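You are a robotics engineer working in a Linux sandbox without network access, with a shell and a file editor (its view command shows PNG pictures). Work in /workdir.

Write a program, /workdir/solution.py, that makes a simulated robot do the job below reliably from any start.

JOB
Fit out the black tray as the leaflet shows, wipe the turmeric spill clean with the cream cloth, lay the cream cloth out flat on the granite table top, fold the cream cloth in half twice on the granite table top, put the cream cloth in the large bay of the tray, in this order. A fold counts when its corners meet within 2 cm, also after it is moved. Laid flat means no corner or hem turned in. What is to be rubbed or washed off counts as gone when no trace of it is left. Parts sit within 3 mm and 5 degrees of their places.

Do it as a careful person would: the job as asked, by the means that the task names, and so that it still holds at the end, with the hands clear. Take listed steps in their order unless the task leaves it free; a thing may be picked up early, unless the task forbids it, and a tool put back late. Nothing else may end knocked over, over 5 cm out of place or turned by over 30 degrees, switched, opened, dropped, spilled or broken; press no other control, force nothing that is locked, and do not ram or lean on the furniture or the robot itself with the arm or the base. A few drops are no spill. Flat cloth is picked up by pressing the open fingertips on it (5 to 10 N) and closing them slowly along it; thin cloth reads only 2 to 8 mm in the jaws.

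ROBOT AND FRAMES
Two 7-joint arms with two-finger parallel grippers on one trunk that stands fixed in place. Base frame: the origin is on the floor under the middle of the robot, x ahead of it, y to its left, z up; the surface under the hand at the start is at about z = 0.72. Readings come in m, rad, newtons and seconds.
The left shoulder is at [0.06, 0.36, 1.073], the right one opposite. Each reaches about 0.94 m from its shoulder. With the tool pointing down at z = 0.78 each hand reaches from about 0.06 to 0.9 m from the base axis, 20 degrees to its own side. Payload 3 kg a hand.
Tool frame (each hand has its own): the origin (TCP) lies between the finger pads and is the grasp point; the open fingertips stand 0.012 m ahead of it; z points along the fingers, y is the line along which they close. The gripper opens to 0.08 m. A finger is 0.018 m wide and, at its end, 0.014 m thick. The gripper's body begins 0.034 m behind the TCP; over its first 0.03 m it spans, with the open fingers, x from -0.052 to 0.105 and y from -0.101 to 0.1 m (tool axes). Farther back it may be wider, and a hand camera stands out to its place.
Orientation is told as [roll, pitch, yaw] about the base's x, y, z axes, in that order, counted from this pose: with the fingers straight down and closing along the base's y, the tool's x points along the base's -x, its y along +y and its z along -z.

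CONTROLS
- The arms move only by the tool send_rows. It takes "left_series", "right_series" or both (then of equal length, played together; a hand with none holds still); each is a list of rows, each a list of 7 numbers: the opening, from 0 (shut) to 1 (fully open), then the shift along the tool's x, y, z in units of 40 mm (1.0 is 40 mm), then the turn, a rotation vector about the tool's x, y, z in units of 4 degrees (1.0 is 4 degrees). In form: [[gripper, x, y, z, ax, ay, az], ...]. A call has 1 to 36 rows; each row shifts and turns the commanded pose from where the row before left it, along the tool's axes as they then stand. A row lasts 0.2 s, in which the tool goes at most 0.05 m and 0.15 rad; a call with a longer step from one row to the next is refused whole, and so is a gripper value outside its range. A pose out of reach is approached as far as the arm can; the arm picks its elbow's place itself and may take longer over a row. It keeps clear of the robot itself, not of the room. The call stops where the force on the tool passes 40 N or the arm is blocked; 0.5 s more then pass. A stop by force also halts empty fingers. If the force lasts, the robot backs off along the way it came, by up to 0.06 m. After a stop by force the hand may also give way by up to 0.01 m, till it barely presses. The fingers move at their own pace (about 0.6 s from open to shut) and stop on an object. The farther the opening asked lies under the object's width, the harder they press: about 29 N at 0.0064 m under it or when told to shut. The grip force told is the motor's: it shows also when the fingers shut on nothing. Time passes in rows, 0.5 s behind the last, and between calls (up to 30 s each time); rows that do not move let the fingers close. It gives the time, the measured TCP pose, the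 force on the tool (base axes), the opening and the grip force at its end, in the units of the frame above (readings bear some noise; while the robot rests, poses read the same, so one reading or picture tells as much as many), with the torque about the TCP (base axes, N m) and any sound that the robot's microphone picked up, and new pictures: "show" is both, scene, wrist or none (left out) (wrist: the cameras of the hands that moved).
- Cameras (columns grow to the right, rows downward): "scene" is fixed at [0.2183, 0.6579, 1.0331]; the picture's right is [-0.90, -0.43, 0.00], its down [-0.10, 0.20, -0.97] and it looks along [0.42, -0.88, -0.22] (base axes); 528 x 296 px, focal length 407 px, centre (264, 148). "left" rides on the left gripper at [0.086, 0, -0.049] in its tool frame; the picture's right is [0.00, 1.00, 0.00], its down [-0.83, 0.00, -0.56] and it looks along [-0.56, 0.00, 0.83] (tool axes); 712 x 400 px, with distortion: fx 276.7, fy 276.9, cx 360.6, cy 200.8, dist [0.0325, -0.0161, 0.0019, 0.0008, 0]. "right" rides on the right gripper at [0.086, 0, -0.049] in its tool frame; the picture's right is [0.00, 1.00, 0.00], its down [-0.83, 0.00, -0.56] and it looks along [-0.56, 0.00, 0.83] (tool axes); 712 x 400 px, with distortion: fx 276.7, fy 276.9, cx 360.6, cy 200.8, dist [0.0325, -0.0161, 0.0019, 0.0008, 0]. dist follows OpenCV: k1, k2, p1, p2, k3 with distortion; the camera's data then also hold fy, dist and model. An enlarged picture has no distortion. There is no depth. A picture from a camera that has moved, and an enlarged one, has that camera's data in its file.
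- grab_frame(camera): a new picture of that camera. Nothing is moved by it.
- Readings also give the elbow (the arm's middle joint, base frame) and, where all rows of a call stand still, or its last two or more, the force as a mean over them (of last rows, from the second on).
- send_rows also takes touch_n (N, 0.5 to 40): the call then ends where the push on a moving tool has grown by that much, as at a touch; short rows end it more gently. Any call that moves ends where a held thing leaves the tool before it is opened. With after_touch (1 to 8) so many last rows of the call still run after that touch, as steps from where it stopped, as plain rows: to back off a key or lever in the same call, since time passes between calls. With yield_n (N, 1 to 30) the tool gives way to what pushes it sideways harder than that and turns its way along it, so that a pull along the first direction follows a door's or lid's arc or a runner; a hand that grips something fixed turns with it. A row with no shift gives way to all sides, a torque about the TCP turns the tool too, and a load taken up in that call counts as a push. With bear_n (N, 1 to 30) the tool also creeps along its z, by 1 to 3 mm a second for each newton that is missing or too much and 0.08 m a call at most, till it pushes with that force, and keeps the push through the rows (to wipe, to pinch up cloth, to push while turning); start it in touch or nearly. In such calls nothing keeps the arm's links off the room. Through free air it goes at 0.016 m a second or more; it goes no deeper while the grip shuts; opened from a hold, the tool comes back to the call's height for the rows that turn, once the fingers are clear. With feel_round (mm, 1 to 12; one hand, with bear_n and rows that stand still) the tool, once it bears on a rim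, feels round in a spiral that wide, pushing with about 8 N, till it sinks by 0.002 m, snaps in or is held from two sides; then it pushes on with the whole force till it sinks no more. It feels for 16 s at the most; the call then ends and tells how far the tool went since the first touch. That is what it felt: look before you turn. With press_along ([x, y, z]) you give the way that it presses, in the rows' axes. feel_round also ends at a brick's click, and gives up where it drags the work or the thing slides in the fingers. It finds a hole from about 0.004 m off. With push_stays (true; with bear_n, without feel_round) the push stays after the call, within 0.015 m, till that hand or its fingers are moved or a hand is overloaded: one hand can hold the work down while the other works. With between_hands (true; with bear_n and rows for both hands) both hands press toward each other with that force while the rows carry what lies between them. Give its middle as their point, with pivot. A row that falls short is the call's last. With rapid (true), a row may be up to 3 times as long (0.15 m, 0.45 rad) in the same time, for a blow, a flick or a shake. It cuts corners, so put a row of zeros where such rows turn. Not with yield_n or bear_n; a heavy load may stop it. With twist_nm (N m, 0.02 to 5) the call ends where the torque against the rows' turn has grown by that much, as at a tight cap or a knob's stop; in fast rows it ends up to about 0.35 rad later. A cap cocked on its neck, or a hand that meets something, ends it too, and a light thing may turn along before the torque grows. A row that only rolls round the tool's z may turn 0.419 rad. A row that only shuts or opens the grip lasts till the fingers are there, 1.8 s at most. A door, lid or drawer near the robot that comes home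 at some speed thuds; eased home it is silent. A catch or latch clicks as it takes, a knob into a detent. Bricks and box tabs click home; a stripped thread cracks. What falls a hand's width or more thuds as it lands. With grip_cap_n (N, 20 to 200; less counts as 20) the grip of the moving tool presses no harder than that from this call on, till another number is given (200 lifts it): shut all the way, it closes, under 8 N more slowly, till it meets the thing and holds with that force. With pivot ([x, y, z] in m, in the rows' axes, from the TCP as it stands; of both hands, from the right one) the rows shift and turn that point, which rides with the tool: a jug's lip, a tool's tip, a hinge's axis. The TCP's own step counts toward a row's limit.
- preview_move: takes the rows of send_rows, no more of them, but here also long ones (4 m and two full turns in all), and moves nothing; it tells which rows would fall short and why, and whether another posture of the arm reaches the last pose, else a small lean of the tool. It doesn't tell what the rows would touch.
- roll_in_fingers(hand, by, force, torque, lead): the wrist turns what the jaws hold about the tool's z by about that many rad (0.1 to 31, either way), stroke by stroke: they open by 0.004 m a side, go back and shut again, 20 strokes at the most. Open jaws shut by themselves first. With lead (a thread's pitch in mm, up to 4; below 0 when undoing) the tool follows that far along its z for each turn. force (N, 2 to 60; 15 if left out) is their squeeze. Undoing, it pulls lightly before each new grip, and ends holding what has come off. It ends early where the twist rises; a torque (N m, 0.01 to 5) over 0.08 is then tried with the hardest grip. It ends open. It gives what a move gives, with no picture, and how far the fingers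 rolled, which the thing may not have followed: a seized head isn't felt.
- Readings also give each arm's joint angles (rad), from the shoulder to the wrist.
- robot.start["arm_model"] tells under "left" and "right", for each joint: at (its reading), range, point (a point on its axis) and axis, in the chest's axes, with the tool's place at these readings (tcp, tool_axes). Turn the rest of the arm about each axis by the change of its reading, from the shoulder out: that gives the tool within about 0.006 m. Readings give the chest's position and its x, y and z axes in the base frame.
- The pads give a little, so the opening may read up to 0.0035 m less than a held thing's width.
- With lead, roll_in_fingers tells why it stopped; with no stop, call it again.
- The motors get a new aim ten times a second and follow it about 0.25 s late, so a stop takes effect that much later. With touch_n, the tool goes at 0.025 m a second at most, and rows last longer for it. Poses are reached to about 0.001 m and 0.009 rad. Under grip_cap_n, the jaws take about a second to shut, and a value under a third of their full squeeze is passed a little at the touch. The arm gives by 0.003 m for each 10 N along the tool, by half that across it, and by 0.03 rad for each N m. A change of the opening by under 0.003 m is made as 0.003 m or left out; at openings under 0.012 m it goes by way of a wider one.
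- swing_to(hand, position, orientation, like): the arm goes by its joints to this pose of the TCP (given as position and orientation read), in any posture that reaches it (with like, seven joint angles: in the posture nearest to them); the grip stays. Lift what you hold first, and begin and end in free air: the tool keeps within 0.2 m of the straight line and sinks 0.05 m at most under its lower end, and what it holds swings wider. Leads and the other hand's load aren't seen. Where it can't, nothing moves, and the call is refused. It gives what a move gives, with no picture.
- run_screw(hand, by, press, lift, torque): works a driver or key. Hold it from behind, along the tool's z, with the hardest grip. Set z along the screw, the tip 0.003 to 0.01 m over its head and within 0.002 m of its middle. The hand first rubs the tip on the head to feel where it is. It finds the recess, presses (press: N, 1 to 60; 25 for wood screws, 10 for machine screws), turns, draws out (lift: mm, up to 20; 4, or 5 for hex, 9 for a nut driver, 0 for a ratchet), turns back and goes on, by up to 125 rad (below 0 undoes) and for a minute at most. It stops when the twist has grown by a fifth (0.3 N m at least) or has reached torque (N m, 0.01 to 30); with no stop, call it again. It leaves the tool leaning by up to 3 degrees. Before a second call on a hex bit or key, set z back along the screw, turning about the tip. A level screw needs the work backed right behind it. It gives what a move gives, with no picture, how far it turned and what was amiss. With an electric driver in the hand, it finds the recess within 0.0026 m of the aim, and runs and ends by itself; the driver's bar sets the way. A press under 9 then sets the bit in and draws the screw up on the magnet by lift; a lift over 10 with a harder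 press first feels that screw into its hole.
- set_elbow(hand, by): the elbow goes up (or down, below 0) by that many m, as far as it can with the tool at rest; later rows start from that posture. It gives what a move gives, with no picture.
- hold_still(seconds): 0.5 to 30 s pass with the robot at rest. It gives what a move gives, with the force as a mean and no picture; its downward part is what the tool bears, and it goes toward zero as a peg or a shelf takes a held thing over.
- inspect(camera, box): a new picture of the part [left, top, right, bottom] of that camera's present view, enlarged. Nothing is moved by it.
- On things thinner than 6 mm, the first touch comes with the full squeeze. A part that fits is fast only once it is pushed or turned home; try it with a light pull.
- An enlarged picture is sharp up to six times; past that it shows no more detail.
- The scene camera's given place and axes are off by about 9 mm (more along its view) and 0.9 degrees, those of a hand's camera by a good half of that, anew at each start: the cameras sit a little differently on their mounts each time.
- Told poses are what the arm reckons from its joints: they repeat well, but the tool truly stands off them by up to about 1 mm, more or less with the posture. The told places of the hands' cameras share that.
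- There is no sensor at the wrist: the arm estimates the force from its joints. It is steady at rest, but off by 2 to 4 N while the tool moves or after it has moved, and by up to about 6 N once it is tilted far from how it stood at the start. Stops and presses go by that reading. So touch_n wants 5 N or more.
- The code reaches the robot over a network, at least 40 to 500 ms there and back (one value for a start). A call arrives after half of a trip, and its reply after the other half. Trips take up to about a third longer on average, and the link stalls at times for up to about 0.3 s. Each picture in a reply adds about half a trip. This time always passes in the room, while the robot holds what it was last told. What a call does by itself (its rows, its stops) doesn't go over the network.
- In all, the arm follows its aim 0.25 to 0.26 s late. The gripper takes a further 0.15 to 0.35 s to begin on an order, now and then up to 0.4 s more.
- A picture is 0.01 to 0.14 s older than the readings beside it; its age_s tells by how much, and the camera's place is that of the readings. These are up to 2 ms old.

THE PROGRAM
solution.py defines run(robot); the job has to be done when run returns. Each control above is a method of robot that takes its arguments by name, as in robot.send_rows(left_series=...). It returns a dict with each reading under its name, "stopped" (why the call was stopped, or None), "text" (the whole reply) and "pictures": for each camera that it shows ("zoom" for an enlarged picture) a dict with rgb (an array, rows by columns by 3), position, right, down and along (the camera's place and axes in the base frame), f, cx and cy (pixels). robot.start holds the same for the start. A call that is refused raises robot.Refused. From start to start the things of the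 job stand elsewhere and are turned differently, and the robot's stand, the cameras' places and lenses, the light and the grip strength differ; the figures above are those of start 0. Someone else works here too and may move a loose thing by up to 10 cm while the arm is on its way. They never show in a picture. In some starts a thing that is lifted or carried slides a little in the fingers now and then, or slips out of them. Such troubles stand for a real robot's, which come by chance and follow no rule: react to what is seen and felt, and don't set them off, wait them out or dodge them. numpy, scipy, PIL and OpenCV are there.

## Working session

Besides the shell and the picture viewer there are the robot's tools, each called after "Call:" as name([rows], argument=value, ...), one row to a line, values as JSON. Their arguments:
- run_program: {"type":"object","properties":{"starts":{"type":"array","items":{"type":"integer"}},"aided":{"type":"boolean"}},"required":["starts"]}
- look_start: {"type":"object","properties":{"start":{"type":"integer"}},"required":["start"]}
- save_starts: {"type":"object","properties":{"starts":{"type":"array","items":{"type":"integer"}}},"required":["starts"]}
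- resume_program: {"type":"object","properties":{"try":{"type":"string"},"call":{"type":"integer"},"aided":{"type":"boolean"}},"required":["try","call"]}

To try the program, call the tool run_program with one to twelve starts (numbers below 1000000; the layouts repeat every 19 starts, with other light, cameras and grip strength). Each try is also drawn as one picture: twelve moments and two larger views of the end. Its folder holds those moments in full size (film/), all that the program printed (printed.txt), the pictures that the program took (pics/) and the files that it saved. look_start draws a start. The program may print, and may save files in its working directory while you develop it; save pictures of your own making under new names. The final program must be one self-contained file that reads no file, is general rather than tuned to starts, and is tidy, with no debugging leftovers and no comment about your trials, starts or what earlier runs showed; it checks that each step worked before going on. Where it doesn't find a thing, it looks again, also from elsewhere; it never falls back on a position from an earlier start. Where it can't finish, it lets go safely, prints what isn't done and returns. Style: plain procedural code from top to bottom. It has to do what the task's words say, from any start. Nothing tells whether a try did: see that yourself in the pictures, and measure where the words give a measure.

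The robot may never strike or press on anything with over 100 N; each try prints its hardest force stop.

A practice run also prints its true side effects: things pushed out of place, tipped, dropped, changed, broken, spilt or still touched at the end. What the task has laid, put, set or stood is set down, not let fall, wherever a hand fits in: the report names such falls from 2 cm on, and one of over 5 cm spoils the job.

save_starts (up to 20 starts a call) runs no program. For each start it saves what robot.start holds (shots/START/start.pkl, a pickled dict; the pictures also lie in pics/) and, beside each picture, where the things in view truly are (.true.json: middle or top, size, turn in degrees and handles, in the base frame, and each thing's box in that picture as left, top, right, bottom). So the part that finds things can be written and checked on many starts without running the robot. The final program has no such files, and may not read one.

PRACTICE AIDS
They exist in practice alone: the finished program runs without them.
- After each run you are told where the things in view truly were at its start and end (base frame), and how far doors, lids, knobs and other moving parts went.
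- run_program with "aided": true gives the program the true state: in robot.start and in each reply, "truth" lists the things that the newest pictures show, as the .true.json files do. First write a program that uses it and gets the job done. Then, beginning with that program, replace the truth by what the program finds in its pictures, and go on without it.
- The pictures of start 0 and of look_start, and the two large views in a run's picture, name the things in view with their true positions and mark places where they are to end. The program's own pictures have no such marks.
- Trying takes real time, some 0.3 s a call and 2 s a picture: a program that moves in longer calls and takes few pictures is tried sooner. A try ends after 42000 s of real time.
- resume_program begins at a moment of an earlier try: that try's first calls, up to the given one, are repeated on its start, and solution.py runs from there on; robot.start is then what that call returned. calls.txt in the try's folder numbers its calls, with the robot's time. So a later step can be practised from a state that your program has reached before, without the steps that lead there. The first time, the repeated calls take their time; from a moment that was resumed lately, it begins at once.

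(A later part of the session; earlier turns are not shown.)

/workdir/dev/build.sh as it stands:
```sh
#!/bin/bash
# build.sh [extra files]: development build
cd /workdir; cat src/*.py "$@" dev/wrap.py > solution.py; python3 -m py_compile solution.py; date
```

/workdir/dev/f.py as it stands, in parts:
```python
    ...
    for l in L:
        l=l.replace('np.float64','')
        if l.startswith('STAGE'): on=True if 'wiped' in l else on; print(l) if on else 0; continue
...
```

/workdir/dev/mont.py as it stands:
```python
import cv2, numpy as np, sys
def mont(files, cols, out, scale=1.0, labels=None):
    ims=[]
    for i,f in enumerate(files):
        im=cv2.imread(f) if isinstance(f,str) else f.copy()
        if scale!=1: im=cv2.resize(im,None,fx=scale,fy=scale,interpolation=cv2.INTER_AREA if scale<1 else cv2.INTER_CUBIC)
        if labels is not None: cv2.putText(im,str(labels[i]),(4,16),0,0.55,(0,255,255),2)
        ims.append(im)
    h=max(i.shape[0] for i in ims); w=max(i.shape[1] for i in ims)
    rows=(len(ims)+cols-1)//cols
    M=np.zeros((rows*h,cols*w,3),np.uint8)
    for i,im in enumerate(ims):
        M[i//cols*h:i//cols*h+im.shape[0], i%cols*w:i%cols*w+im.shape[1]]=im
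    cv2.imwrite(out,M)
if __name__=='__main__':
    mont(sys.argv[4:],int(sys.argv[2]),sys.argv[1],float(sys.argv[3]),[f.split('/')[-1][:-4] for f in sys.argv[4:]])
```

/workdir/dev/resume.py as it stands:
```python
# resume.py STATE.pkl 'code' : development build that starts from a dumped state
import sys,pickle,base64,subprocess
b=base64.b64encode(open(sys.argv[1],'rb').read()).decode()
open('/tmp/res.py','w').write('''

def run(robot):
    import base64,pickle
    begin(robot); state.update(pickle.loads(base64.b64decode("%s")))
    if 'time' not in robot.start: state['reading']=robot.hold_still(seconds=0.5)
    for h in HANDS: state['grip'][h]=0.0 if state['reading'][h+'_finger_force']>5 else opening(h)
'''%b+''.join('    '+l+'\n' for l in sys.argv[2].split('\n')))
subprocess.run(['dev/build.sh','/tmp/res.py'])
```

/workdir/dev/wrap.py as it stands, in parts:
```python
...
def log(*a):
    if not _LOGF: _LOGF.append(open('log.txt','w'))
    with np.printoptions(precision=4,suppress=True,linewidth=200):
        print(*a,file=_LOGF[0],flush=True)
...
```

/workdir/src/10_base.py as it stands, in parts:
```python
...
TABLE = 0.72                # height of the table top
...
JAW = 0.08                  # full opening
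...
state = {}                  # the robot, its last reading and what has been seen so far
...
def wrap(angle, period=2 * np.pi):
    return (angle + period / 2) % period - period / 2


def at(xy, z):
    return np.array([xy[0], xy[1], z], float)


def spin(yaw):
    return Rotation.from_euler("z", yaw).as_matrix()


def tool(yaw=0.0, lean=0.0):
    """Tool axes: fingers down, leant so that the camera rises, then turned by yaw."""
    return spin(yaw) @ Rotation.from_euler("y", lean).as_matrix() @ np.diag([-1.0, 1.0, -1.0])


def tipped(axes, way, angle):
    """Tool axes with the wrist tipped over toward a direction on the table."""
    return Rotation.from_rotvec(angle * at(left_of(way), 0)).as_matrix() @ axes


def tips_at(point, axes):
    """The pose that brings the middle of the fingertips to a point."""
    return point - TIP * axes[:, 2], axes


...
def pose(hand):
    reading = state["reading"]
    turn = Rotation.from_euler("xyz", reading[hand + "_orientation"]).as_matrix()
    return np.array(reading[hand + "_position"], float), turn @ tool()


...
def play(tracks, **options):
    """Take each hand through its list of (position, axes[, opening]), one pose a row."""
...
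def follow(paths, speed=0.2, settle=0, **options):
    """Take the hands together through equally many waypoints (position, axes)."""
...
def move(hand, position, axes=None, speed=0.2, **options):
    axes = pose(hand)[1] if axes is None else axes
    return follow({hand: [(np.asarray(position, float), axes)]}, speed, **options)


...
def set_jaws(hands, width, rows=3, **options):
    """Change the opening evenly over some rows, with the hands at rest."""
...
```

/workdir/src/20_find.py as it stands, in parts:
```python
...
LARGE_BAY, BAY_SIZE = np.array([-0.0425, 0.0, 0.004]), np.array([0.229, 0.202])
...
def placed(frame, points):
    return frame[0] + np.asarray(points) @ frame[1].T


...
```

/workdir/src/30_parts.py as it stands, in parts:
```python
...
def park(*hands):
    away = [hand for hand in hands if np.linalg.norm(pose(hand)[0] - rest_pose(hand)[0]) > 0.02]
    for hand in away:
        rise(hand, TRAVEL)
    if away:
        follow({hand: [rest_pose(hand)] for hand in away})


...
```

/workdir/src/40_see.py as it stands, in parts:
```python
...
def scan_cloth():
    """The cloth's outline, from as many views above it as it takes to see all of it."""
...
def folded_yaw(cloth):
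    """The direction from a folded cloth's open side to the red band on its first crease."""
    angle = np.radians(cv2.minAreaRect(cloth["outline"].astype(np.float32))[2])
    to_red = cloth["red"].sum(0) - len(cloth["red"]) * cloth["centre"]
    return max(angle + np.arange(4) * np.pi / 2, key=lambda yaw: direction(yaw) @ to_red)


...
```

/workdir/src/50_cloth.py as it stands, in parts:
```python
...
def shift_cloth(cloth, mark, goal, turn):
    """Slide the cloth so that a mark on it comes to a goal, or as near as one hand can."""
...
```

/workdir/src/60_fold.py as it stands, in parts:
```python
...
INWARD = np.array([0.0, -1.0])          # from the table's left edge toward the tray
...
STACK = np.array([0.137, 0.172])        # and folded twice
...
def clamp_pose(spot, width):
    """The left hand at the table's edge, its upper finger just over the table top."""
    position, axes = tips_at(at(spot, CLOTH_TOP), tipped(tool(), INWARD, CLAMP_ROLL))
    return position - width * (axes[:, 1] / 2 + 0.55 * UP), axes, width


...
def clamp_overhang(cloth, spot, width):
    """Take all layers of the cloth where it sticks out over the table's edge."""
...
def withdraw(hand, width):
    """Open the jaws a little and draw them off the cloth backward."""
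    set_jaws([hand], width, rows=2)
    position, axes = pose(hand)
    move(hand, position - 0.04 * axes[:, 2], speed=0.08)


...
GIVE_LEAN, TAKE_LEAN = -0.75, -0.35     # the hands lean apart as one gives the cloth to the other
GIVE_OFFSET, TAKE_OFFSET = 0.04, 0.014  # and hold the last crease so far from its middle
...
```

```bash
cd /workdir; python3 dev/f.py 068_start1 | sed -n '12,$p' | cut -c1-130; echo; sed -n '/STAGE fitted/,$p' runs/068_start3/log.txt | grep -v "^  File\|^    " | sed "s/np.float64//g; s/\(\.[0-9][0-9][0-9]\)[0-9]*/\1/g" | cut -c1-260 | head -30
```

```text
       flat [ -2 -0 -26 -2] [ 2 2 -2 3] 
#155 t330 722,-106,4 461,-107,1 442,250,1 723,250,1 1.0 | 9 19 -3 7 n 2
       flat [ -1 -1 -18 -0] [ 2 -2 -1 4] 
STAGE flat 155 330.2
       TRUTH flat  722,-106,4 461,-107,1 442,250,1 723,250,1
       WIDTH 0.0025 0.0027
       near [0.462 0.257] [ 0.465 -0.095]
       TRUTH rel1  457,-95,13 466,-101,1 457,259,1 474,259,19
STAGE fold1 169 358.6
       TRUTH fold1  455,-95,11 466,-101,1 457,259,1 467,258,14
       size [-0.  0.  4. 14.]
       strip [-0.001 -0.346] 0.018 0.354
       strip [0.002 0.000] 0.012 0.354
       WIDTH 0.0031
       size [ 7. 10.  1. 21.]
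STAGE fold2 189 398.6
       TRUTH fold2  454,260,2 466,257,1 460,241,2 461,242,1
       rim [ 0.645 -0.435  0.72  ] 0.09 [66. 66.] 194
       tray [[ 0.638 -0.444]
       stack [-0.033 -0.187] -0.761
       stack [-0.001  0.000] -0.012
       WIDTH 0.0061
       bay [-0.065 -0.101 -0.004 ] [ 0.094  0.096 -0.004 ]
       size [-17.  13.  16. -15.]
       RESULT stow True
STAGE stowed 219 471.4
       TRUTH stowed  675,-365,6 673,-375,5 698,-342,5 662,-348,5
       wall 2887.624

STAGE fitted 70 132.0
TRUTH fitted [[0.646, 0.295, 0.725], [0.431, 0.216, 0.724], [0.567, 0.303, 0.722], [0.837, 0.307, 0.721]] 0.57 0.749
  #71 136.2 send_  L [0.380, 0.440, 0.989] [-0.002, -0.003, 0.0] F[-0.1, 0.2, 0.2] w0.079 R [0.580, -0.059, 1.040] [0.004, 0.302, 0.0] F[0.3, 0.1, -0.4] w0.079 
  #72 grab_frame right ([[0.646, 0.295, 0.725], [0.431, 0.216, 0.724], [0.567, 0.303, 0.722], [0.837, 0.307, 0.721]], 0.57) SPILL
stain 4660 83359 [-0.049 -0.039 -0.020  0.784  0.937   0.999]
  #73 139.8 send_  L [0.641, 0.256, 1.039] [0.004, 0.306, 0.004] F[0.6, 0.4, 0.1] w0.079 R [0.379, -0.439, 0.99] [-0.004, -0.002, -0.002] F[-0.1, 0.2, 0.7] w0.079 
  #74 grab_frame left ([[0.646, 0.295, 0.725], [0.431, 0.216, 0.724], [0.567, 0.303, 0.722], [0.837, 0.307, 0.721]], 0.57) SPILL
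  #75 142.3 send_  L [0.445, 0.225, 1.039] [0.002, 0.293, -0.002] F[1.2, 0.9, 0.3] w0.079 R [0.380, -0.44, 0.99] [0.004, 0.003, -0.002] F[-0.4, 0.4, 1.0] w0.079 
  #76 grab_frame left ([[0.646, 0.295, 0.725], [0.431, 0.216, 0.724], [0.567, 0.303, 0.722], [0.837, 0.307, 0.721]], 0.57) SPILL
wipe plan ((0.020), array([0.631, 0.248]), (0.600)) [0.621 0.258] [ 0.589 -0.118] [0.710 0.056 ]
  #77 146.3 send_  L [0.619, 0.258, 0.794] [-0.002, -0.003, -1.368] F[0.4, -0.2, 0.5] w0.060 R [0.379, -0.440, 0.989] [0.0, 0.0, 0.004] F[-0.6, -0.6, 0.0] w0.079 
  #78 grab_frame left ([[0.646, 0.295, 0.725], [0.431, 0.216, 0.724], [0.567, 0.303, 0.722], [0.837, 0.307, 0.721]], 0.57) SPILL
unmoved [0, 0]
  #79 148.5 send_  L [0.621, 0.258, 0.738] [-0.002, -0.003, -1.367] F[0.0, 0.4, 1.4] w0.060 
  #80 150.2 send_ {'bear_n': 8} L [0.622, 0.258, 0.734] [-0.002, -0.003, -1.367] F[-2.8, 1.1, 9.9] w0.060 
  #81 152.2 send_ {'bear_n': 8} L [0.591, 0.145, 0.734] [0.0, -0.002, -0.771] F[0.9, 2.7, 8.2] w0.060 
  #82 153.5 send_  L [0.589, 0.144, 0.791] [0.002, 0.003, -0.771] F[0.8, -0.1, -0.2] w0.079 
  #83 156.0 send_  L [0.607, 0.150, 1.040] [0.0, 0.298, 0.002] F[0.7, 1.5, 1.7] w0.079 R [0.380, -0.440, 0.990] [0.0, 0.0, 0.004] F[-0.5, -0.8, 0.2] w0.079 
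  #84 grab_frame left ([[0.591, 0.189, 0.725], [0.453, 0.011, 0.724], [0.521, 0.152, 0.722], [0.743, 0.305, 0.721]], 0.57) SPILL
wipe plan ((0.018), array([0.61 , 0.143]), (0.0)) [0.591 0.146 ] [ 0.589 -0.118] [0.710 0.056 ]
  #85 159.8 send_  L [0.590, 0.146, 0.795] [-0.002, 0.004, -1.176] F[0.4, 0.1, 0.4] w0.060 R [0.379, -0.439, 0.989] [0.0, 0.0, -0.005] F[-0.6, -1.8, -0.2] w0.079 
  #86 grab_frame left ([[0.591, 0.189, 0.725], [0.453, 0.011, 0.724], [0.521, 0.152, 0.722], [0.743, 0.305, 0.721]], 0.57) SPILL
unmoved [0, 0]
  #87 162.1 send_  L [0.591, 0.145, 0.738] [-0.004, -0.004, -1.175] F[0.3, 0.1, -0.1] w0.060 
  #88 163.9 send_ {'bear_n': 8} L [0.592, 0.145, 0.734] [-0.004, -0.006, -1.175] F[-0.9, 0.4, 8.3] w0.060 
  #89 165.0 send_ {'bear_n': 8} L [0.586, 0.144, 0.734] [0.002, 0.002, -1.164] F[2.3, 1.3, 6.6] w0.059 
  #90 166.3 send_  L [0.584, 0.144, 0.792] [0.002, 0.002, -1.166] F[1.2, 0.3, 0.8] w0.079 
  #91 169.5 send_  L [0.601, 0.150, 1.040] [-0.002, 0.298, -0.003] F[0.8, 1.1, 0.4] w0.079 R [0.379, -0.439, 0.990] [0.001, 0.0, 0.003] F[-0.1, -0.7, -0.1] w0.079 
  #92 grab_frame left ([[0.587, 0.189, 0.725], [0.452, 0.007, 0.724], [0.516, 0.151, 0.722], [0.74, 0.303, 0.721]], 0.56) SPILL
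wipe plan ((0.017), array([0.599, 0.143 ]), (0.0)) [0.587 0.144] [ 0.589 -0.118] [0.710 0.056 ]
```

```bash
cd /workdir; for s in 1 2 5 6 8 10 13 14 15 16; do echo -n "$s: "; grep "^edge" runs/068_start$s/log.txt | awk '{printf "%.3f/%.2f ",$2,$3}'; echo; done; sed -n '/STAGE fold1/,$p' runs/068_start1/log.txt | grep "^  #" | sed "s/np.float64//g; s/\(\.[0-9][0-9][0-9]\)[0-9]*/\1/g; s/R \[0.3[78][0-9]*, -0.4[34].*//; s/SPILL//; s/send_//; s/0\././g; s/, /,/g" | cut -c1-150 | sed -n '8,52p'
```

```text
1: 0.580/0.95 0.581/0.96 
2: 0.729/0.85 0.728/0.89 
5: 0.630/0.87 0.631/0.90 
6: 0.580/0.93 0.580/0.93 
8: 0.630/0.86 0.631/0.91 
10: 0.729/0.80 0.729/0.85 
13: 0.678/0.91 0.678/0.94 
14: 0.730/0.90 0.730/0.93 
15: 0.629/0.81 0.629/0.87 
16: 0.730/0.88 0.731/0.93 
  #177 374.9   L [.526,.432,.791] [.0,-.002,-.988] F[1.0,-.3,-.5] w.079 
  #178 377.8   L [.525,.430,1.04] [.006,.297,-.004] F[1.3,.4,.3] w.079 
  #179 grab_frame left ([[.457,.25,.731],[.468,.245,.721],[.452,.6,.708],[.463,.605,.733]],.52) 
  #180 381.4   L [.526,.637,.819] [-1.104,.002,.002] F[1.7,-1.3,-1.5] w.059 
  #181 grab_frame left ([[.457,.25,.731],[.468,.245,.721],[.452,.6,.708],[.463,.605,.733]],.52) 
  #182 383.3   L [.527,.638,.722] [-1.101,.0,.002] F[2.2,-2.9,-.4] w.059 
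  #183 385.0   L [.526,.583,.722] [-1.097,.0,.001] F[1.1,-1.1,-1.5] w.059 
  #184 387.7   L [.527,.595,.728] [-1.098,.0,-.006] F[.8,-4.3,-1.1] w.003 
  #185 393.4   L [.523,.274,.761] [.595,.002,.005] F[.6,3.8,2.9] w.002 
  #186 395.3   L [.523,.274,.761] [.595,.002,.005] F[.3,3.1,3.1] w.025 
  #187 396.6   L [.522,.252,.794] [.594,.002,.003] F[-1.3,3.7,1.0] w.024 
  #188 398.6   L [.527,.334,1.040] [.002,.295,-.003] F[2.0,.6,-.3] w.079 
  #189 grab_frame left ([[.454,.26,.722],[.466,.257,.721],[.46,.241,.722],[.461,.242,.721]],.27) 
  #190 401.2   L [.379,.438,.990] [.0,.004,.002] F[1.8,-.8,-.2] w.079 
  #191 403.6   R [.644,-.432,.960] [.003,.295,.007] F[-.7,2.3,1.4] w.079 
  #192 grab_frame right ([[.454,.26,.722],[.466,.257,.721],[.46,.241,.722],[.461,.242,.721]],.27) 
  #193 406.5   L [.527,.328,1.040] [.002,.297,.004] F[1.5,.3,.3] w.079 
  #194 grab_frame left ([[.454,.26,.722],[.466,.257,.721],[.46,.241,.722],[.461,.242,.721]],.27) 
  #195 409.3   L [.527,.332,.795] [.0,-.002,-.265] F[2.1,.6,-1.1] w.059 
  #196 grab_frame left ([[.454,.26,.722],[.466,.257,.721],[.46,.241,.722],[.461,.242,.721]],.27) 
  #197 411.5   L [.527,.332,.737] [.0,.0,-.263] F[-.1,-.9,.1] w.059 
  #198 413.2  {'bear_n': 8} L [.528,.331,.736] [-.004,-.002,-.265] F[-2.3,1.6,11.3] w.059 
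  #199 415.5  {'bear_n': 8} L [.490,.514,.736] [-.005,.007,-1.023] F[2.6,-2.7,7.7] w.059 
  #200 416.8   L [.488,.515,.791] [-.003,.007,-1.023] F[.3,2.6,-.8] w.079 
  #201 419.7   L [.486,.512,1.040] [-.003,.293,-.002] F[1.6,1.0,-.1] w.079 
  #202 grab_frame left ([[.386,.513,.722],[.392,.501,.721],[.378,.494,.722],[.379,.494,.721]],.29) 
  #203 423.3   L [.517,.637,.820] [-1.096,.0,.002] F[.9,-2.9,-1.6] w.07 
  #204 grab_frame left ([[.386,.513,.722],[.392,.501,.721],[.378,.494,.722],[.379,.494,.721]],.29) 
  #205 425.5   L [.518,.635,.720] [-1.103,.008,-.002] F[2.1,-1.8,-.5] w.07 
  #206 427.2   L [.517,.581,.721] [-1.098,.0,-.001] F[-.2,-.5,-.8] w.07 
  #207 429.9   L [.519,.596,.729] [-1.108,-.002,.007] F[.2,-5.6,2.2] w.006 
  #208 435.8   L [.412,.484,.936] [.004,-.742,-.756] F[1.0,-1.8,-3.3] w.004 
  #209 44.2   L [.499,-.000,.940] [.009,-.749,-1.576] F[1.7,-.2,-3.3] w.004 R [.499,-.113,.988] [.004,-.347,1.574] F[.6,.8,1.3] w.079 
  #210 442.1   R [.499,-.054,.94] [-.003,-.351,1.569] F[-.2,2.2,1.1] w.079 
  #211 451.4   R [.499,-.054,.94] [-.003,-.351,1.569] F[-.9,2.1,1.1] w.004 
  #212 453.5   L [.499,-.000,.940] [.007,-.749,-1.574] F[2.4,-.9,-1.9] w.079 
  #213 455.2   L [.500,.060,.990] [.009,-.749,-1.574] F[1.8,-2.1,-3.6] w.079 
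  #214 459.3   L [.380,.440,.989] [-.007,.001,-.003] F[.2,-.3,-1.3] w.079 
  #215 466.2   R [.584,-.499,.766] [.311,-.332,-.101] F[.9,2.2,-.4] w.004 
  #216 468.1   R [.584,-.499,.767] [.313,-.334,-.101] F[.7,.9,-1.8] w.028 
  #217 469.4   R [.570,-.510,.802] [.312,-.331,-.103] F[.2,.4,.6] w.028 
  #218 471.4   L [.379,.440,.989] [.005,-.002,.003] F[.2,-1.2,-.8] w.079 R [.584,-.439,1.040] [-.002,.298,-.006] F[-1.5,2.5,-.4] w.079 
  #219 grab_frame right ([[.675,-.365,.726],[.673,-.375,.725],[.698,-.342,.725],[.662,-.348,.725]],.27) 
  #220 473.8   L [.380,.44,.990] [.005,-.002,.002] F[1.0,1.0,.5] w.079 
```

```bash
cd /workdir; ls runs/068_start1/pics/*.png | tail -12 | xargs -n1 basename | tr '\n' ' '; python3 - <<'E'
import sys,glob,cv2,os; sys.path.insert(0,'dev')
from mont import mont
fs=sorted(glob.glob('runs/068_start1/pics/*.png'),key=lambda f:int(os.path.basename(f).split('_')[0]))[-8:]
ims=[cv2.resize(cv2.imread(f)[::-1,::-1][:,100:610],(383,300),interpolation=cv2.INTER_AREA) for f in fs]
mont(ims,4,'view/a.png',1,[os.path.basename(f) for f in fs])
E
```

```text
203_left.png 206_left.png 208_left.png 215_left.png 217_left.png 226_left.png 229_right.png 231_left.png 233_left.png 240_left.png 242_left.png 259_right.png 
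```

View /workdir/view/a.png

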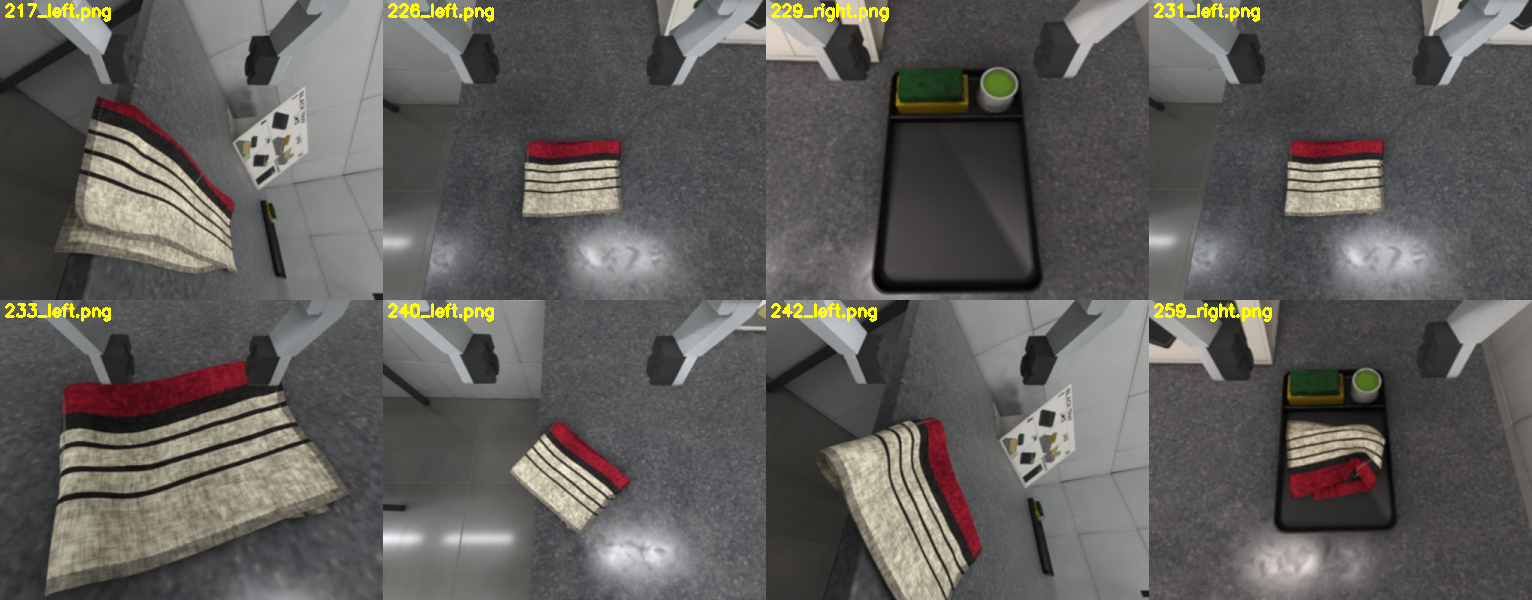

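```bash
cd /workdir; python3 - <<'E'
import sys,glob,cv2,os; sys.path.insert(0,'dev')
from mont import mont
ims=[];L=[]
for s in (5,13,15):
    fs=sorted(glob.glob(f'runs/068_start{s}/pics/*.png'),key=lambda f:int(os.path.basename(f).split('_')[0]))
    ims.append(cv2.resize(cv2.imread(fs[-1])[::-1,::-1][70:330,240:480],(300,325))); L.append(str(s))
for s in (1,):
    fs=sorted(glob.glob(f'runs/068_start{s}/pics/*.png'),key=lambda f:int(os.path.basename(f).split('_')[0]))
    ims.append(cv2.resize(cv2.imread(fs[-1])[::-1,::-1][70:330,240:480],(300,325))); L.append(str(s))
for s in (5,13,15,1):
    fs=sorted(glob.glob(f'runs/068_start{s}/pics/*.png'),key=lambda f:int(os.path.basename(f).split('_')[0]))
    ims.append(cv2.resize(cv2.imread(fs[-2])[::-1,::-1][:,130:500],(300,325))); L.append(str(s))
mont(ims,4,'view/a.png',1,L)
E
for s in 5 13 15; do sed -n '/STAGE fold2/,$p' runs/068_start$s/log.txt | grep "^  #" | tail -17 | grep -v grab| sed "s/F\[[^]]*\]//g; s/\[[^]]*\]//g; s/send_//; s/  */ /g; s/#[0-9]* [0-9.]*//" | sed -n '4,13p' | tr '\n' '|'; echo; done;  sed -n '/STAGE fold2/,$p' runs/068_start1/log.txt | grep "^  #" | tail -17 | grep -v grab| sed "s/F\[[^]]*\]//g; s/\[[^]]*\]//g; s/send_//; s/  */ /g; s/#[0-9]* [0-9.]*//" | sed -n '4,13p' | tr '\n' '|'; cat runs/068_start1/printed.txt | tail -5; ls runs/068_start1
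```

```text
  L w0.0046 |  L w0.0046 R w0.0799 |  R w0.0799 |  R w0.0051 |  L w0.0797 |  L w0.0797 |  L w0.0797 |  R w0.0046 |  R w0.0275 |  R w0.0275 |
  L w0.0037 |  L w0.0037 R w0.0796 |  R w0.0796 |  R w0.0036 |  L w0.0796 |  L w0.0796 |  L w0.0796 |  R w0.0034 |  R w0.0285 |  R w0.0285 |
  L w0.0038 |  L w0.0038 R w0.08 |  R w0.08 |  R w0.0046 |  L w0.08 |  L w0.08 |  L w0.08 |  R w0.0043 |  R w0.0284 |  R w0.0284 |
  L w0.004 |  L w0.004 R w0.0799 |  R w0.0799 |  R w0.0049 |  L w0.0799 |  L w0.0799 |  L w0.0799 |  R w0.0043 |  R w0.0284 |  R w0.0284 |calls.pkl
calls.txt
film
film.png
log.txt
pics
printed.txt
solution.py
state_fitted.pkl
state_flat.pkl
state_fold1.pkl
state_fold2.pkl
state_stowed.pkl
state_wiped.pkl
```

View /workdir/view/a.png

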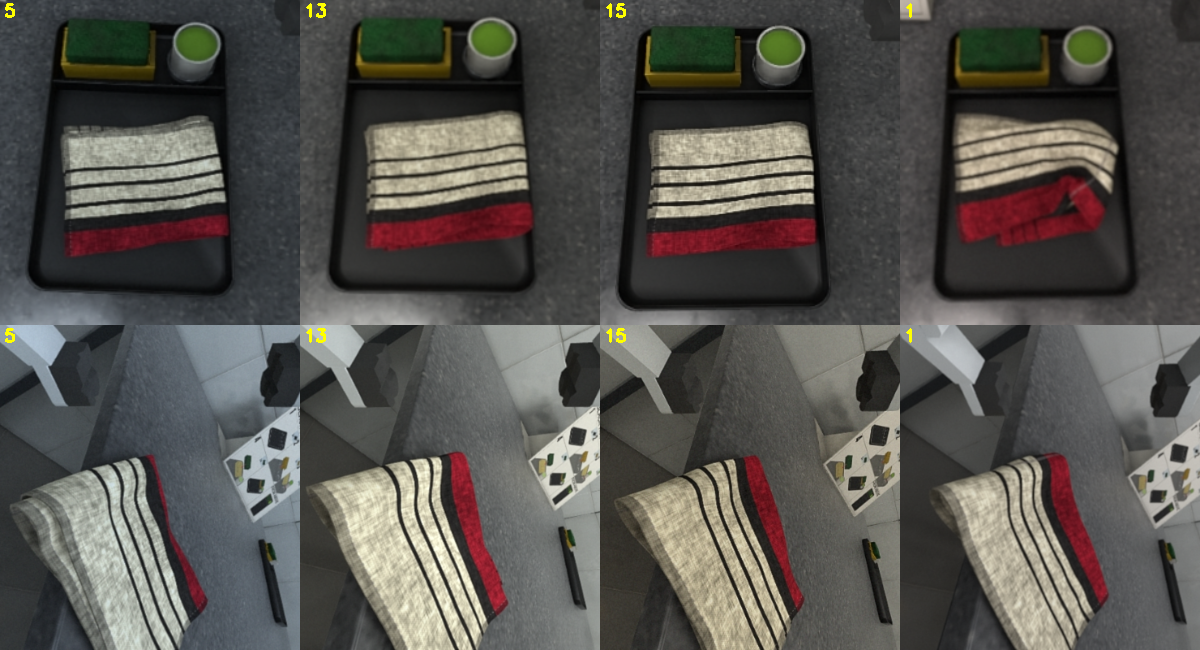

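```bash
cd /workdir; grep -nE " 42[0-9]\.| 43[0-9]\." runs/068_start1/calls.txt | cut -c1-110; head -3 runs/068_start1/calls.txt | cut -c1-200; grep -h "held thing" runs/068_*/log.txt | cut -c1-60 | awk '{print $4,$5,$6}' | sort | uniq -c
```

```text
203:203 423.3 s send_rows
204:204 423.4 s grab_frame
205:205 425.5 s send_rows
206:206 427.2 s send_rows
207:207 429.9 s send_rows
208:208 435.8 s send_rows
1 1.9 s send_rows
2 6.0 s send_rows
3 9.1 s send_rows
      1 L [0.4918, -0.0015,
      1 R [0.6826, -0.1054,
      3 {'bear_n': 8} L
```

```bash
cd /workdir; grep -H "held thing" runs/068_*/log.txt | grep -v bear_n | cut -c1-290; cat > /tmp/code.py <<'E'
def snap(*cams):
    for c in cams: robot.grab_frame(camera=c)
start=np.array([0.5185,state['spot'][1]])
turned = spin(GIVE_LEAN)
follow({"left": [tips_at(at(start, TABLE) + turned @ (0, -inward, height), turned @ tipped(tool(0, GIVE_LEAN), INWARD, roll)) for inward, height, roll in ((0.002, 0.025, -0.9), (0.02, 0.07, -0.3), (0.075, 0.15, 0), (0.145, 0.21, 0))]}, speed=0.1)
snap('scene','left')
give = np.array([0.5, 0.0, TABLE + 0.22]), tool(-np.pi / 2, GIVE_LEAN)
take = give[0] - (0, GIVE_OFFSET + TAKE_OFFSET, 0), tool(np.pi / 2, TAKE_LEAN)
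state["grip"]["right"] = JAW
follow({"left": [give], "right": [(take[0] + (0, -0.06, 0.05), take[1])]}, 0.15, settle=2)
snap('scene','right')
follow({"right": [take]}, speed=0.08, settle=1)
snap('right')
set_jaws(["right"], 0.0, rows=6)
snap('right','left')
set_jaws(["left"], JAW, rows=2)
move("left", give[0] + (0, 0.06, 0.05), speed=0.08)
snap('right','left')
park("left")
tray = state["tray"]
path = [tips_at(placed(tray, at(LARGE_BAY[:2] + (-TAKE_OFFSET, y), height)), tray[1] @ tipped(tool(0, TAKE_LEAN), INWARD, roll)) for y, height, roll in ((0.21, 0.205, 0), (0.14, 0.16, 0), (0.03, 0.085, 0.1), (-0.052, 0.045, 0.3), (-0.061, 0.035, 0.3))]
follow({"right": path[:1]}, speed=0.1); snap('scene','right')
follow({"right": path[1:3]}, speed=0.1); snap('right')
follow({"right": path[3:]}, speed=0.1, settle=1); snap('right')
state["cloth"] = pose("right")[0][:2] + (0, 0.06)
withdraw("right", 0.028); snap('right')
scan_cloth()
E
python3 dev/resume.py runs/068_start1/state_stowed.pkl "$(cat /tmp/code.py)"
```

```text
runs/068_start2/log.txt:  #21 61.4 send_  L [0.4918, -0.0015, 0.7907] [0.004, -0.002, -0.552] F[-0.9, 1.3, 0.5] w0.0186 stopped in row 15 (left hand): the held thing left the tool; the commanded pose is now the measured one
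runs/068_start8/log.txt:  #17 51.3 send_  R [0.6826, -0.1054, 0.7954] [0.0, 0.0, -0.14] F[1.5, -0.1, -1.6] w0.036 stopped in row 3 (right hand): the held thing left the tool; the commanded pose is now the measured one
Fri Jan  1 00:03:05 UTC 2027
```

Call:
resume_program(try="068_start1", call=207, aided=true)

```text
start 1: the program ran to its end; ended at 472 s after 28 calls; force stops 0; side effects: none; picture: runs/070_start1/film.png
truly, at the start (base frame, m): yellow rack middle [0.654, -0.241, 0.734], turned 118.0 degrees; white soap tub middle [0.707, 0.032, 0.742], turned -92.0 degrees; green scourer middle [0.743, -0.107, 0.73], turned -44.0 degrees; cream cloth middle [0.601, 0.231, 0.725], its own corners [[0.607, 0.264, 0.725], [0.416, 0.141, 0.724], [0.528, 0.255, 0.722], [0.79, 0.32, 0.721]], 57% lying open; turmeric spill middle [0.59, -0.1, 0.72], turned -90.0 degrees; granite table top top [0.65, -0.1, 0.72], turned -90.0 degrees; large bay of the tray top [0.602, -0.435, 0.724], turned -90.0 degrees; black tray middle [0.645, -0.435, 0.733], turned -90.0 degrees
truly, at the end (base frame, m): yellow rack middle [0.761, -0.4, 0.738], turned 90.0 degrees; white soap tub middle [0.76, -0.5, 0.746], turned -80.0 degrees; green scourer middle [0.761, -0.399, 0.762], turned -90.0 degrees; cream cloth middle [0.613, -0.441, 0.738], its own corners [[0.661, -0.361, 0.725], [0.657, -0.372, 0.725], [0.681, -0.338, 0.725], [0.648, -0.342, 0.725]], 26% lying open; granite table top top [0.65, -0.1, 0.72], turned -90.0 degrees; large bay of the tray top [0.602, -0.436, 0.724], turned -90.0 degrees; black tray middle [0.645, -0.436, 0.733], turned -90.0 degrees
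```

```bash
cd /workdir; python3 - <<'E'
import sys,glob,cv2,os; sys.path.insert(0,'dev')
from mont import mont
fs=sorted(glob.glob('runs/070_start1/pics/*.png'),key=lambda f:int(os.path.basename(f).split('_')[0]))
print([os.path.basename(f) for f in fs])
ims=[]
fs=fs[-15:]
for f in fs:
    im=cv2.imread(f)
    if 'scene' in f: im=cv2.resize(im[46:296,100:400],(300,250))
    else: im=cv2.resize(im[::-1,::-1][:,120:600],(300,250),interpolation=cv2.INTER_AREA)
    ims.append(im)
mont(ims,5,'view/a.png',1,[os.path.basename(f) for f in fs])
E
grep grab_ runs/070_start1/log.txt | cut -c1-150
```

```text
['248_scene.png', '249_left.png', '251_scene.png', '252_right.png', '254_right.png', '256_right.png', '257_left.png', '260_right.png', '261_left.png', '264_scene.png', '265_right.png', '267_right.png', '269_right.png', '272_right.png', '274_right.png']
  #2 grab_frame scene ([[0.38, 0.513, 0.786], [0.398, 0.511, 0.787], [0.365, 0.505, 0.777], [0.383, 0.511, 0.774]], 0.07) SPILL
  #3 grab_frame left ([[0.38, 0.513, 0.786], [0.399, 0.512, 0.787], [0.365, 0.506, 0.777], [0.383, 0.511, 0.774]], 0.07) SPILL
  #5 grab_frame scene ([[0.498, 0.043, 0.789], [0.511, 0.029, 0.79], [0.483, 0.05, 0.781], [0.499, 0.039, 0.777]], 0.07) SPILL
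  #6 grab_frame right ([[0.502, 0.043, 0.789], [0.515, 0.029, 0.79], [0.487, 0.051, 0.781], [0.503, 0.039, 0.777]], 0.07)
  #8 grab_frame right ([[0.499, 0.043, 0.789], [0.511, 0.03, 0.79], [0.486, 0.052, 0.781], [0.5, 0.039, 0.777]], 0.08)
  #10 grab_frame right ([[0.49, 0.042, 0.789], [0.505, 0.027, 0.79], [0.486, 0.053, 0.782], [0.486, 0.04, 0.778]], 0.09)
  #11 grab_frame left ([[0.49, 0.042, 0.789], [0.505, 0.027, 0.79], [0.486, 0.053, 0.782], [0.486, 0.04, 0.778]], 0.09)
  #14 grab_frame right ([[0.513, 0.024, 0.781], [0.516, 0.01, 0.785], [0.498, 0.029, 0.764], [0.487, 0.018, 0.767]], 0.1)
  #15 grab_frame left ([[0.512, 0.029, 0.783], [0.517, 0.016, 0.787], [0.496, 0.039, 0.767], [0.488, 0.02, 0.767]], 0.1)
  #18 grab_frame scene ([[0.667, -0.216, 0.779], [0.655, -0.226, 0.784], [0.675, -0.205, 0.762], [0.655, -0.196, 0.764]], 0.11)
  #19 grab_frame right ([[0.667, -0.229, 0.779], [0.655, -0.238, 0.784], [0.675, -0.217, 0.761], [0.656, -0.209, 0.762]], 0.1)
  #21 grab_frame right ([[0.648, -0.303, 0.721], [0.642, -0.312, 0.729], [0.671, -0.272, 0.721], [0.637, -0.282, 0.721]], 0.19)
  #23 grab_frame right ([[0.661, -0.361, 0.725], [0.657, -0.373, 0.725], [0.681, -0.338, 0.725], [0.648, -0.342, 0.725]], 0.25)
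  #26 grab_frame right ([[0.661, -0.361, 0.725], [0.657, -0.372, 0.725], [0.681, -0.338, 0.725], [0.648, -0.342, 0.725]], 0.26)
  #28 grab_frame right ([[0.661, -0.361, 0.725], [0.657, -0.372, 0.725], [0.681, -0.338, 0.725], [0.648, -0.342, 0.725]], 0.26)
```

View /workdir/view/a.png

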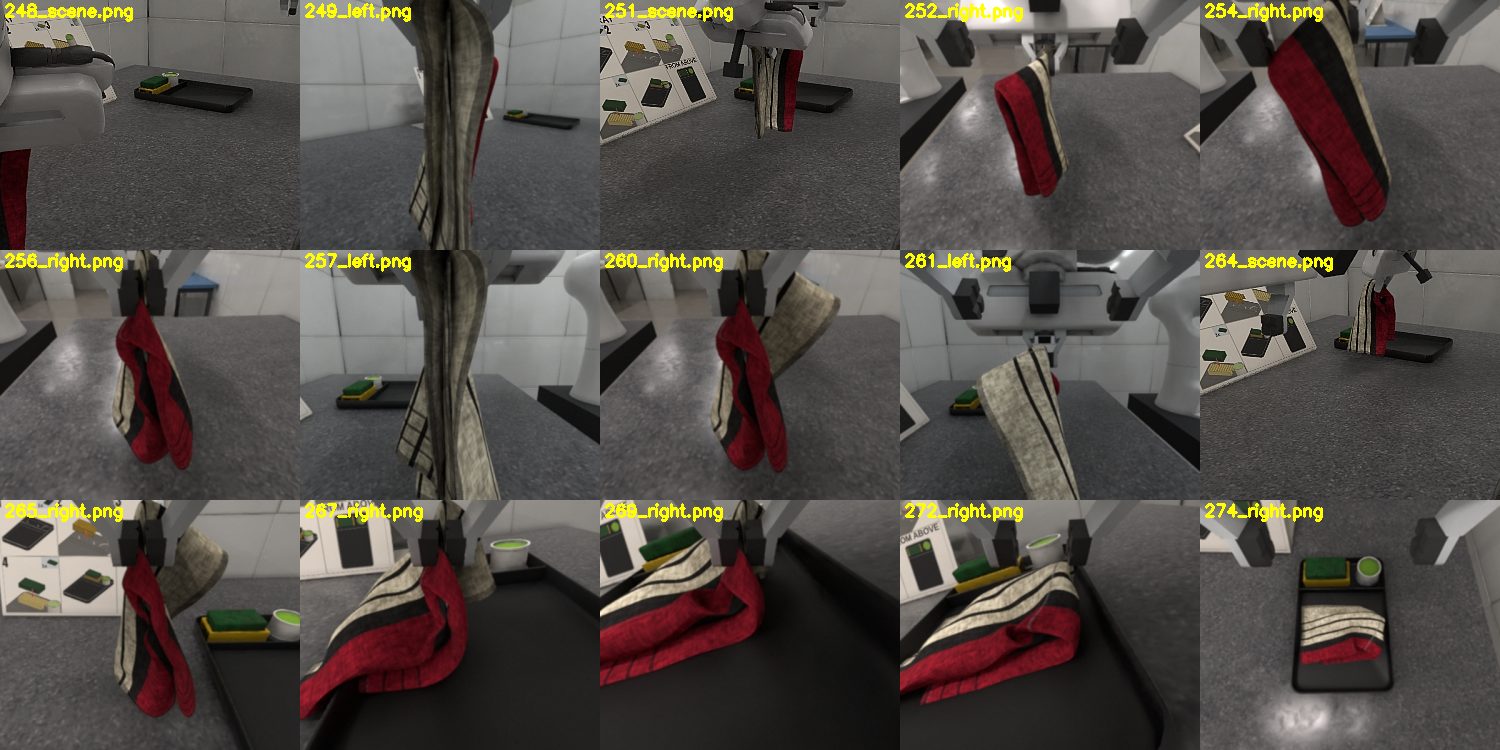

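```bash
cd /workdir; for r in $(ls runs | grep -E "^0(5[0-9]|6[0-5])_"); do echo "$r $(grep -c . runs/$r/log.txt) $(grep TRUTH runs/$r/log.txt | awk '{print $2}' | tr '\n' ' ' | cut -c1-100) $(ls runs/$r/pics | grep png | sed 's/.png//' | tr '\n' ' ' | cut -c1-120)"; done; cat dev/y19.py; grep -n "BAY\|TRAY_SIZE =" src/20_find.py
```

```text
050_start209 26 put under clamped up laid rel end  090_scene 091_scene 096_left 098_left 101_left 103_left 106_scene 109_left 
051_start209 26 put under clamped up laid rel end  090_scene 091_scene 096_left 098_left 101_left 103_left 106_scene 109_left 
052_start38 15 opened mid swept  007_scene 015_right 020_left 
053_start38 15 opened mid swept  007_scene 015_right 021_left 
054_start38 59 opened mid0 swept0 top mid1 swept1 top mid2 swept2 top mid3 swept3 top  007_scene 015_right 019_scene 022_left 029_right 033_scene 035_left 043_right 046_scene 048_left 056_right 059_scene 061
055_start209 46 start ready down held rim in stowed  111_left 112_scene 140_right 143_right 145_right 148_right 150_right 154_right 
056_start209 23 ready down held rim in stowed  142_scene 146_right 148_right 151_right 153_right 157_right 
057_start209 22 ready held rim in stowed  143_scene 148_right 151_right 154_scene 158_right 
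058_start209 22 ready held rim in stowed  143_scene 149_right 151_right 154_scene 158_right 
059_start209 21 ready held rim in stowed  143_scene 149_right 151_right 153_scene 158_right 
060_start209 25 ready down held rim in stowed  143_scene 147_right 149_right 151_right 154_right 156_scene 160_right 
061_start209 35 start under clamped hung laid end  112_left 113_scene 130_left 132_left 135_right 136_left 138_left 144_left 
062_start209 56 start under clamped hung offered around taken in stowed  112_left 113_scene 130_left 132_left 135_right 136_left 138_right 139_left 145_right 151_left 154_right 158_right 
063_start209 56 start under clamped hung offered around taken in stowed  112_left 113_scene 130_left 132_left 135_right 136_left 138_right 139_left 145_right 151_left 154_right 158_right 
064_start38 37  
065_start209 48 start under clamped hung offered around taken in stowed  112_left 113_scene 130_left 132_left 135_right 136_left 138_right 139_left 141_right 147_left 150_right 154_right 
def run(robot):
    variant(robot); m=np.array([0.5,0.0,0.96])
    for LL in (0.3,0.55,0.7,0.9):
      for LR in (0.0,0.2,0.35):
        A=tool(np.pi/2,-LR); follow({'left':[(m,tool(-np.pi/2,-LL))],'right':[(m+[0,-0.13,0],A)]},settle=1)
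        s=pose('right')[1].T@(m-pose('right')[0])/0.04/26
        t=robot.preview_move(right_series=[[1,*s,0,0,0]]*26)['text']
        import re; k=re.search(r'rows? (\d+)',t); log('NOTE',LL,LR,0.13-0.005*(int(k[1])-1) if k else 0)
16:TRAY_SIZE = np.array([0.32, 0.21, 0.026])
18:LARGE_BAY, BAY_SIZE = np.array([-0.0425, 0.0, 0.004]), np.array([0.229, 0.202])ls: cannot access 'runs/064_start38/pics': No such file or directory
```

```bash
cd /workdir; cat > /tmp/common.py <<'E'
def snap(*cams):
    for c in cams: robot.grab_frame(camera=c)
def lift():
    start=np.array([0.5185,state['spot'][1]])
    turned = spin(GIVE_LEAN)
    follow({"left": [tips_at(at(start, TABLE) + turned @ (0, -inward, height), turned @ tipped(tool(0, GIVE_LEAN), INWARD, roll)) for inward, height, roll in ((0.002, 0.025, -0.9), (0.02, 0.07, -0.3), (0.075, 0.15, 0), (0.145, 0.21, 0))]}, speed=0.1)
def over(height=0.22,run_in=0.0,dx=0.0,dz=0.0):
    give = np.array([0.5, 0.0, TABLE + height]), tool(-np.pi / 2, GIVE_LEAN)
    take = give[0] - (-dx, GIVE_OFFSET + TAKE_OFFSET, dz), tool(np.pi / 2, TAKE_LEAN)
    state["grip"]["right"] = JAW
    if run_in:
        follow({"left": [(np.array([0.5+run_in,0,TABLE+0.21]),give[1])]},0.15,settle=1)
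        follow({"left": [(np.array([0.5+run_in*0.7,0,TABLE+0.16]),give[1]),give]},0.1)
    follow({"left": [give], "right": [(take[0] + (0, -0.06, 0.05), take[1])]}, 0.15, settle=2)
    snap('scene','right')
    follow({"right": [take]}, speed=0.08, settle=1)
    snap('right')
    set_jaws(["right"], 0.0, rows=6)
    snap('right')
    set_jaws(["left"], JAW, rows=2)
    move("left", give[0] + (0, 0.06, 0.05), speed=0.08)
    snap('right','left')
    park("left")
def bay():
    tray = state["tray"]
    path = [tips_at(placed(tray, at(LARGE_BAY[:2] + (-TAKE_OFFSET, y), height)), tray[1] @ tipped(tool(0, TAKE_LEAN), INWARD, roll)) for y, height, roll in ((0.21, 0.205, 0), (0.14, 0.16, 0), (0.03, 0.085, 0.1), (-0.042, 0.045, 0.3), (-0.051, 0.035, 0.3))]
    follow({"right": path[:1]}, speed=0.1); snap('right')
    follow({"right": path[1:3]}, speed=0.1); snap('right')
    follow({"right": path[3:]}, speed=0.1, settle=1); snap('right')
    state["cloth"] = pose("right")[0][:2] + (0, 0.06)
    withdraw("right", 0.028)
    scan_cloth()
E
cat > dev/sv.py <<'E'
# sv.py: the last n pictures of the newest run, and the corners at each
import sys,glob,cv2,os,re,itertools,numpy as np; sys.path.insert(0,'dev')
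from mont import mont
d=sorted(glob.glob('runs/*'))[-1] if len(sys.argv)<3 else 'runs/'+sys.argv[2]; n=int(sys.argv[1])
fs=sorted(glob.glob(d+'/pics/*.png'),key=lambda f:int(os.path.basename(f).split('_')[0]))[-n:]
ims=[]
for f in fs:
    im=cv2.imread(f)
    ims.append(cv2.resize(im[46:296,100:400] if 'scene' in f else im[::-1,::-1][:,120:600],(264,220),interpolation=cv2.INTER_AREA))
mont(ims,5,'view/a.png',1,[os.path.basename(f)[:5] for f in fs])
for l in [l for l in open(d+'/log.txt') if 'grab_' in l and '[[' in l][-n-2:]:
    c=np.array(eval(l[l.index('[['):l.index(']]')+2]))*1000
    print(l.split()[0],(c-c.mean(0)).round().astype(int).tolist(),round(max(np.linalg.norm(a-b) for a,b in itertools.combinations(c,2))))
os.system("grep -E 'stopped|reach|Error' %s/log.txt | cut -c1-250; date +%%H:%%M"%d)
E
python3 dev/resume.py runs/068_start1/state_stowed.pkl "$(cat /tmp/common.py)
lift(); over(0.10,0.13)
p,A=pose('right'); follow({'right':[(p+(0.05,0,0.11),A)]},0.1)
bay()"
```

```text
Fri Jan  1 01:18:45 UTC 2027
```

Call:
resume_program(try="068_start1", call=207, aided=true)

```text
start 1: the program ran to its end; ended at 484 s after 27 calls; force stops 0; side effects: none; picture: runs/071_start1/film.png
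truly, at the start (base frame, m): yellow rack middle [0.654, -0.241, 0.734], turned 118.0 degrees; white soap tub middle [0.707, 0.032, 0.742], turned -92.0 degrees; green scourer middle [0.743, -0.107, 0.73], turned -44.0 degrees; cream cloth middle [0.601, 0.231, 0.725], its own corners [[0.607, 0.264, 0.725], [0.416, 0.141, 0.724], [0.528, 0.255, 0.722], [0.79, 0.32, 0.721]], 57% lying open; turmeric spill middle [0.59, -0.1, 0.72], turned -90.0 degrees; granite table top top [0.65, -0.1, 0.72], turned -90.0 degrees; large bay of the tray top [0.602, -0.435, 0.724], turned -90.0 degrees; black tray middle [0.645, -0.435, 0.733], turned -90.0 degrees
truly, at the end (base frame, m): yellow rack middle [0.761, -0.4, 0.738], turned 90.0 degrees; white soap tub middle [0.76, -0.5, 0.746], turned -80.0 degrees; green scourer middle [0.761, -0.399, 0.762], turned -90.0 degrees; cream cloth middle [0.616, -0.434, 0.731], its own corners [[0.658, -0.347, 0.725], [0.662, -0.36, 0.725], [0.696, -0.335, 0.734], [0.672, -0.336, 0.725]], 29% lying open; granite table top top [0.65, -0.1, 0.72], turned -90.0 degrees; large bay of the tray top [0.602, -0.436, 0.724], turned -90.0 degrees; black tray middle [0.645, -0.436, 0.733], turned -90.0 degrees
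```

```bash
cd /workdir; python3 dev/sv.py 10
```

```text
01:31
#5 [[-1, 4, 1], [4, -11, 2], [-8, 11, -3], [4, -4, 0]] 26
#6 [[-1, 4, 1], [4, -11, 2], [-8, 11, -3], [4, -4, 0]] 26
#8 [[0, 4, 1], [5, -11, 2], [-8, 11, -3], [4, -4, 0]] 26
#10 [[-2, 4, 1], [4, -11, 2], [-6, 11, -3], [4, -4, 0]] 25
#13 [[-2, 3, 0], [2, -11, 3], [-6, 11, -3], [5, -4, 0]] 24
#14 [[-2, 3, 0], [2, -11, 3], [-6, 11, -3], [5, -4, 0]] 24
#19 [[2, -2, 6], [-5, -15, 12], [8, 16, -6], [-5, 2, -12]] 39
#21 [[-12, -10, 2], [-9, -18, 11], [20, 23, -7], [2, 6, -7]] 53
#23 [[-14, -2, -2], [-10, -16, -2], [24, 10, 8], [0, 8, -2]] 43
#27 [[-14, -2, -2], [-10, -16, -2], [24, 10, 7], [0, 8, -2]] 43
```

View /workdir/view/a.png

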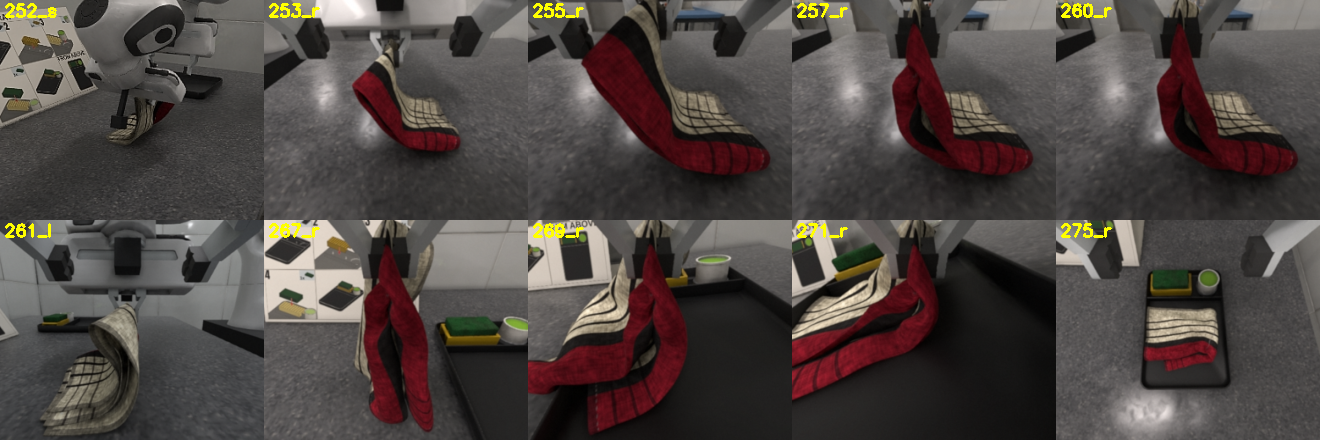

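```bash
cd /workdir; cat >> /tmp/common.py <<'E'
def undo():
    sp=np.array([0.5185,state['spot'][1]])
    play({"left": [clamp_pose(sp, 0.07*row/7) for row in range(1, 8)]})
    p,A=pose('left'); follow({'left':[(p+(0,0.055,0),A),(at(p+(0,0.055,0),TABLE+0.1),A)]},0.1)
    state['cloth']=sp+(-0.03,-0.07)
def open_end():
    spot=state['spot']
    for _ in range(8):
        cloth = scan_cloth()
        yaw = folded_yaw(cloth)+np.pi
        mark = cloth["centre"] + spin(yaw)[:2, :2] @ (-GIVE_OFFSET, STACK[1] / 2)
        goal, turn = spot + (0, 0.02), wrap(GIVE_LEAN - yaw)
        log("stack", mark - goal, turn)
        if np.abs((mark - goal) * (0.4, 1)).max() > 0.004 or abs(turn) > 0.08:
            shift_cloth(cloth, mark, goal, turn)
        elif clamp_overhang(cloth, start := np.array([mark[0], spot[1]]), 0.07):
            break
E
python3 dev/resume.py runs/068_start1/state_stowed.pkl "$(cat /tmp/common.py)
undo(); c=scan_cloth(); shift_cloth(c,c['centre'],c['centre']+(0.03,-0.08),2.0); open_end(); lift(); over(); bay()"
```

```text
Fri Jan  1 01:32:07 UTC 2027
```

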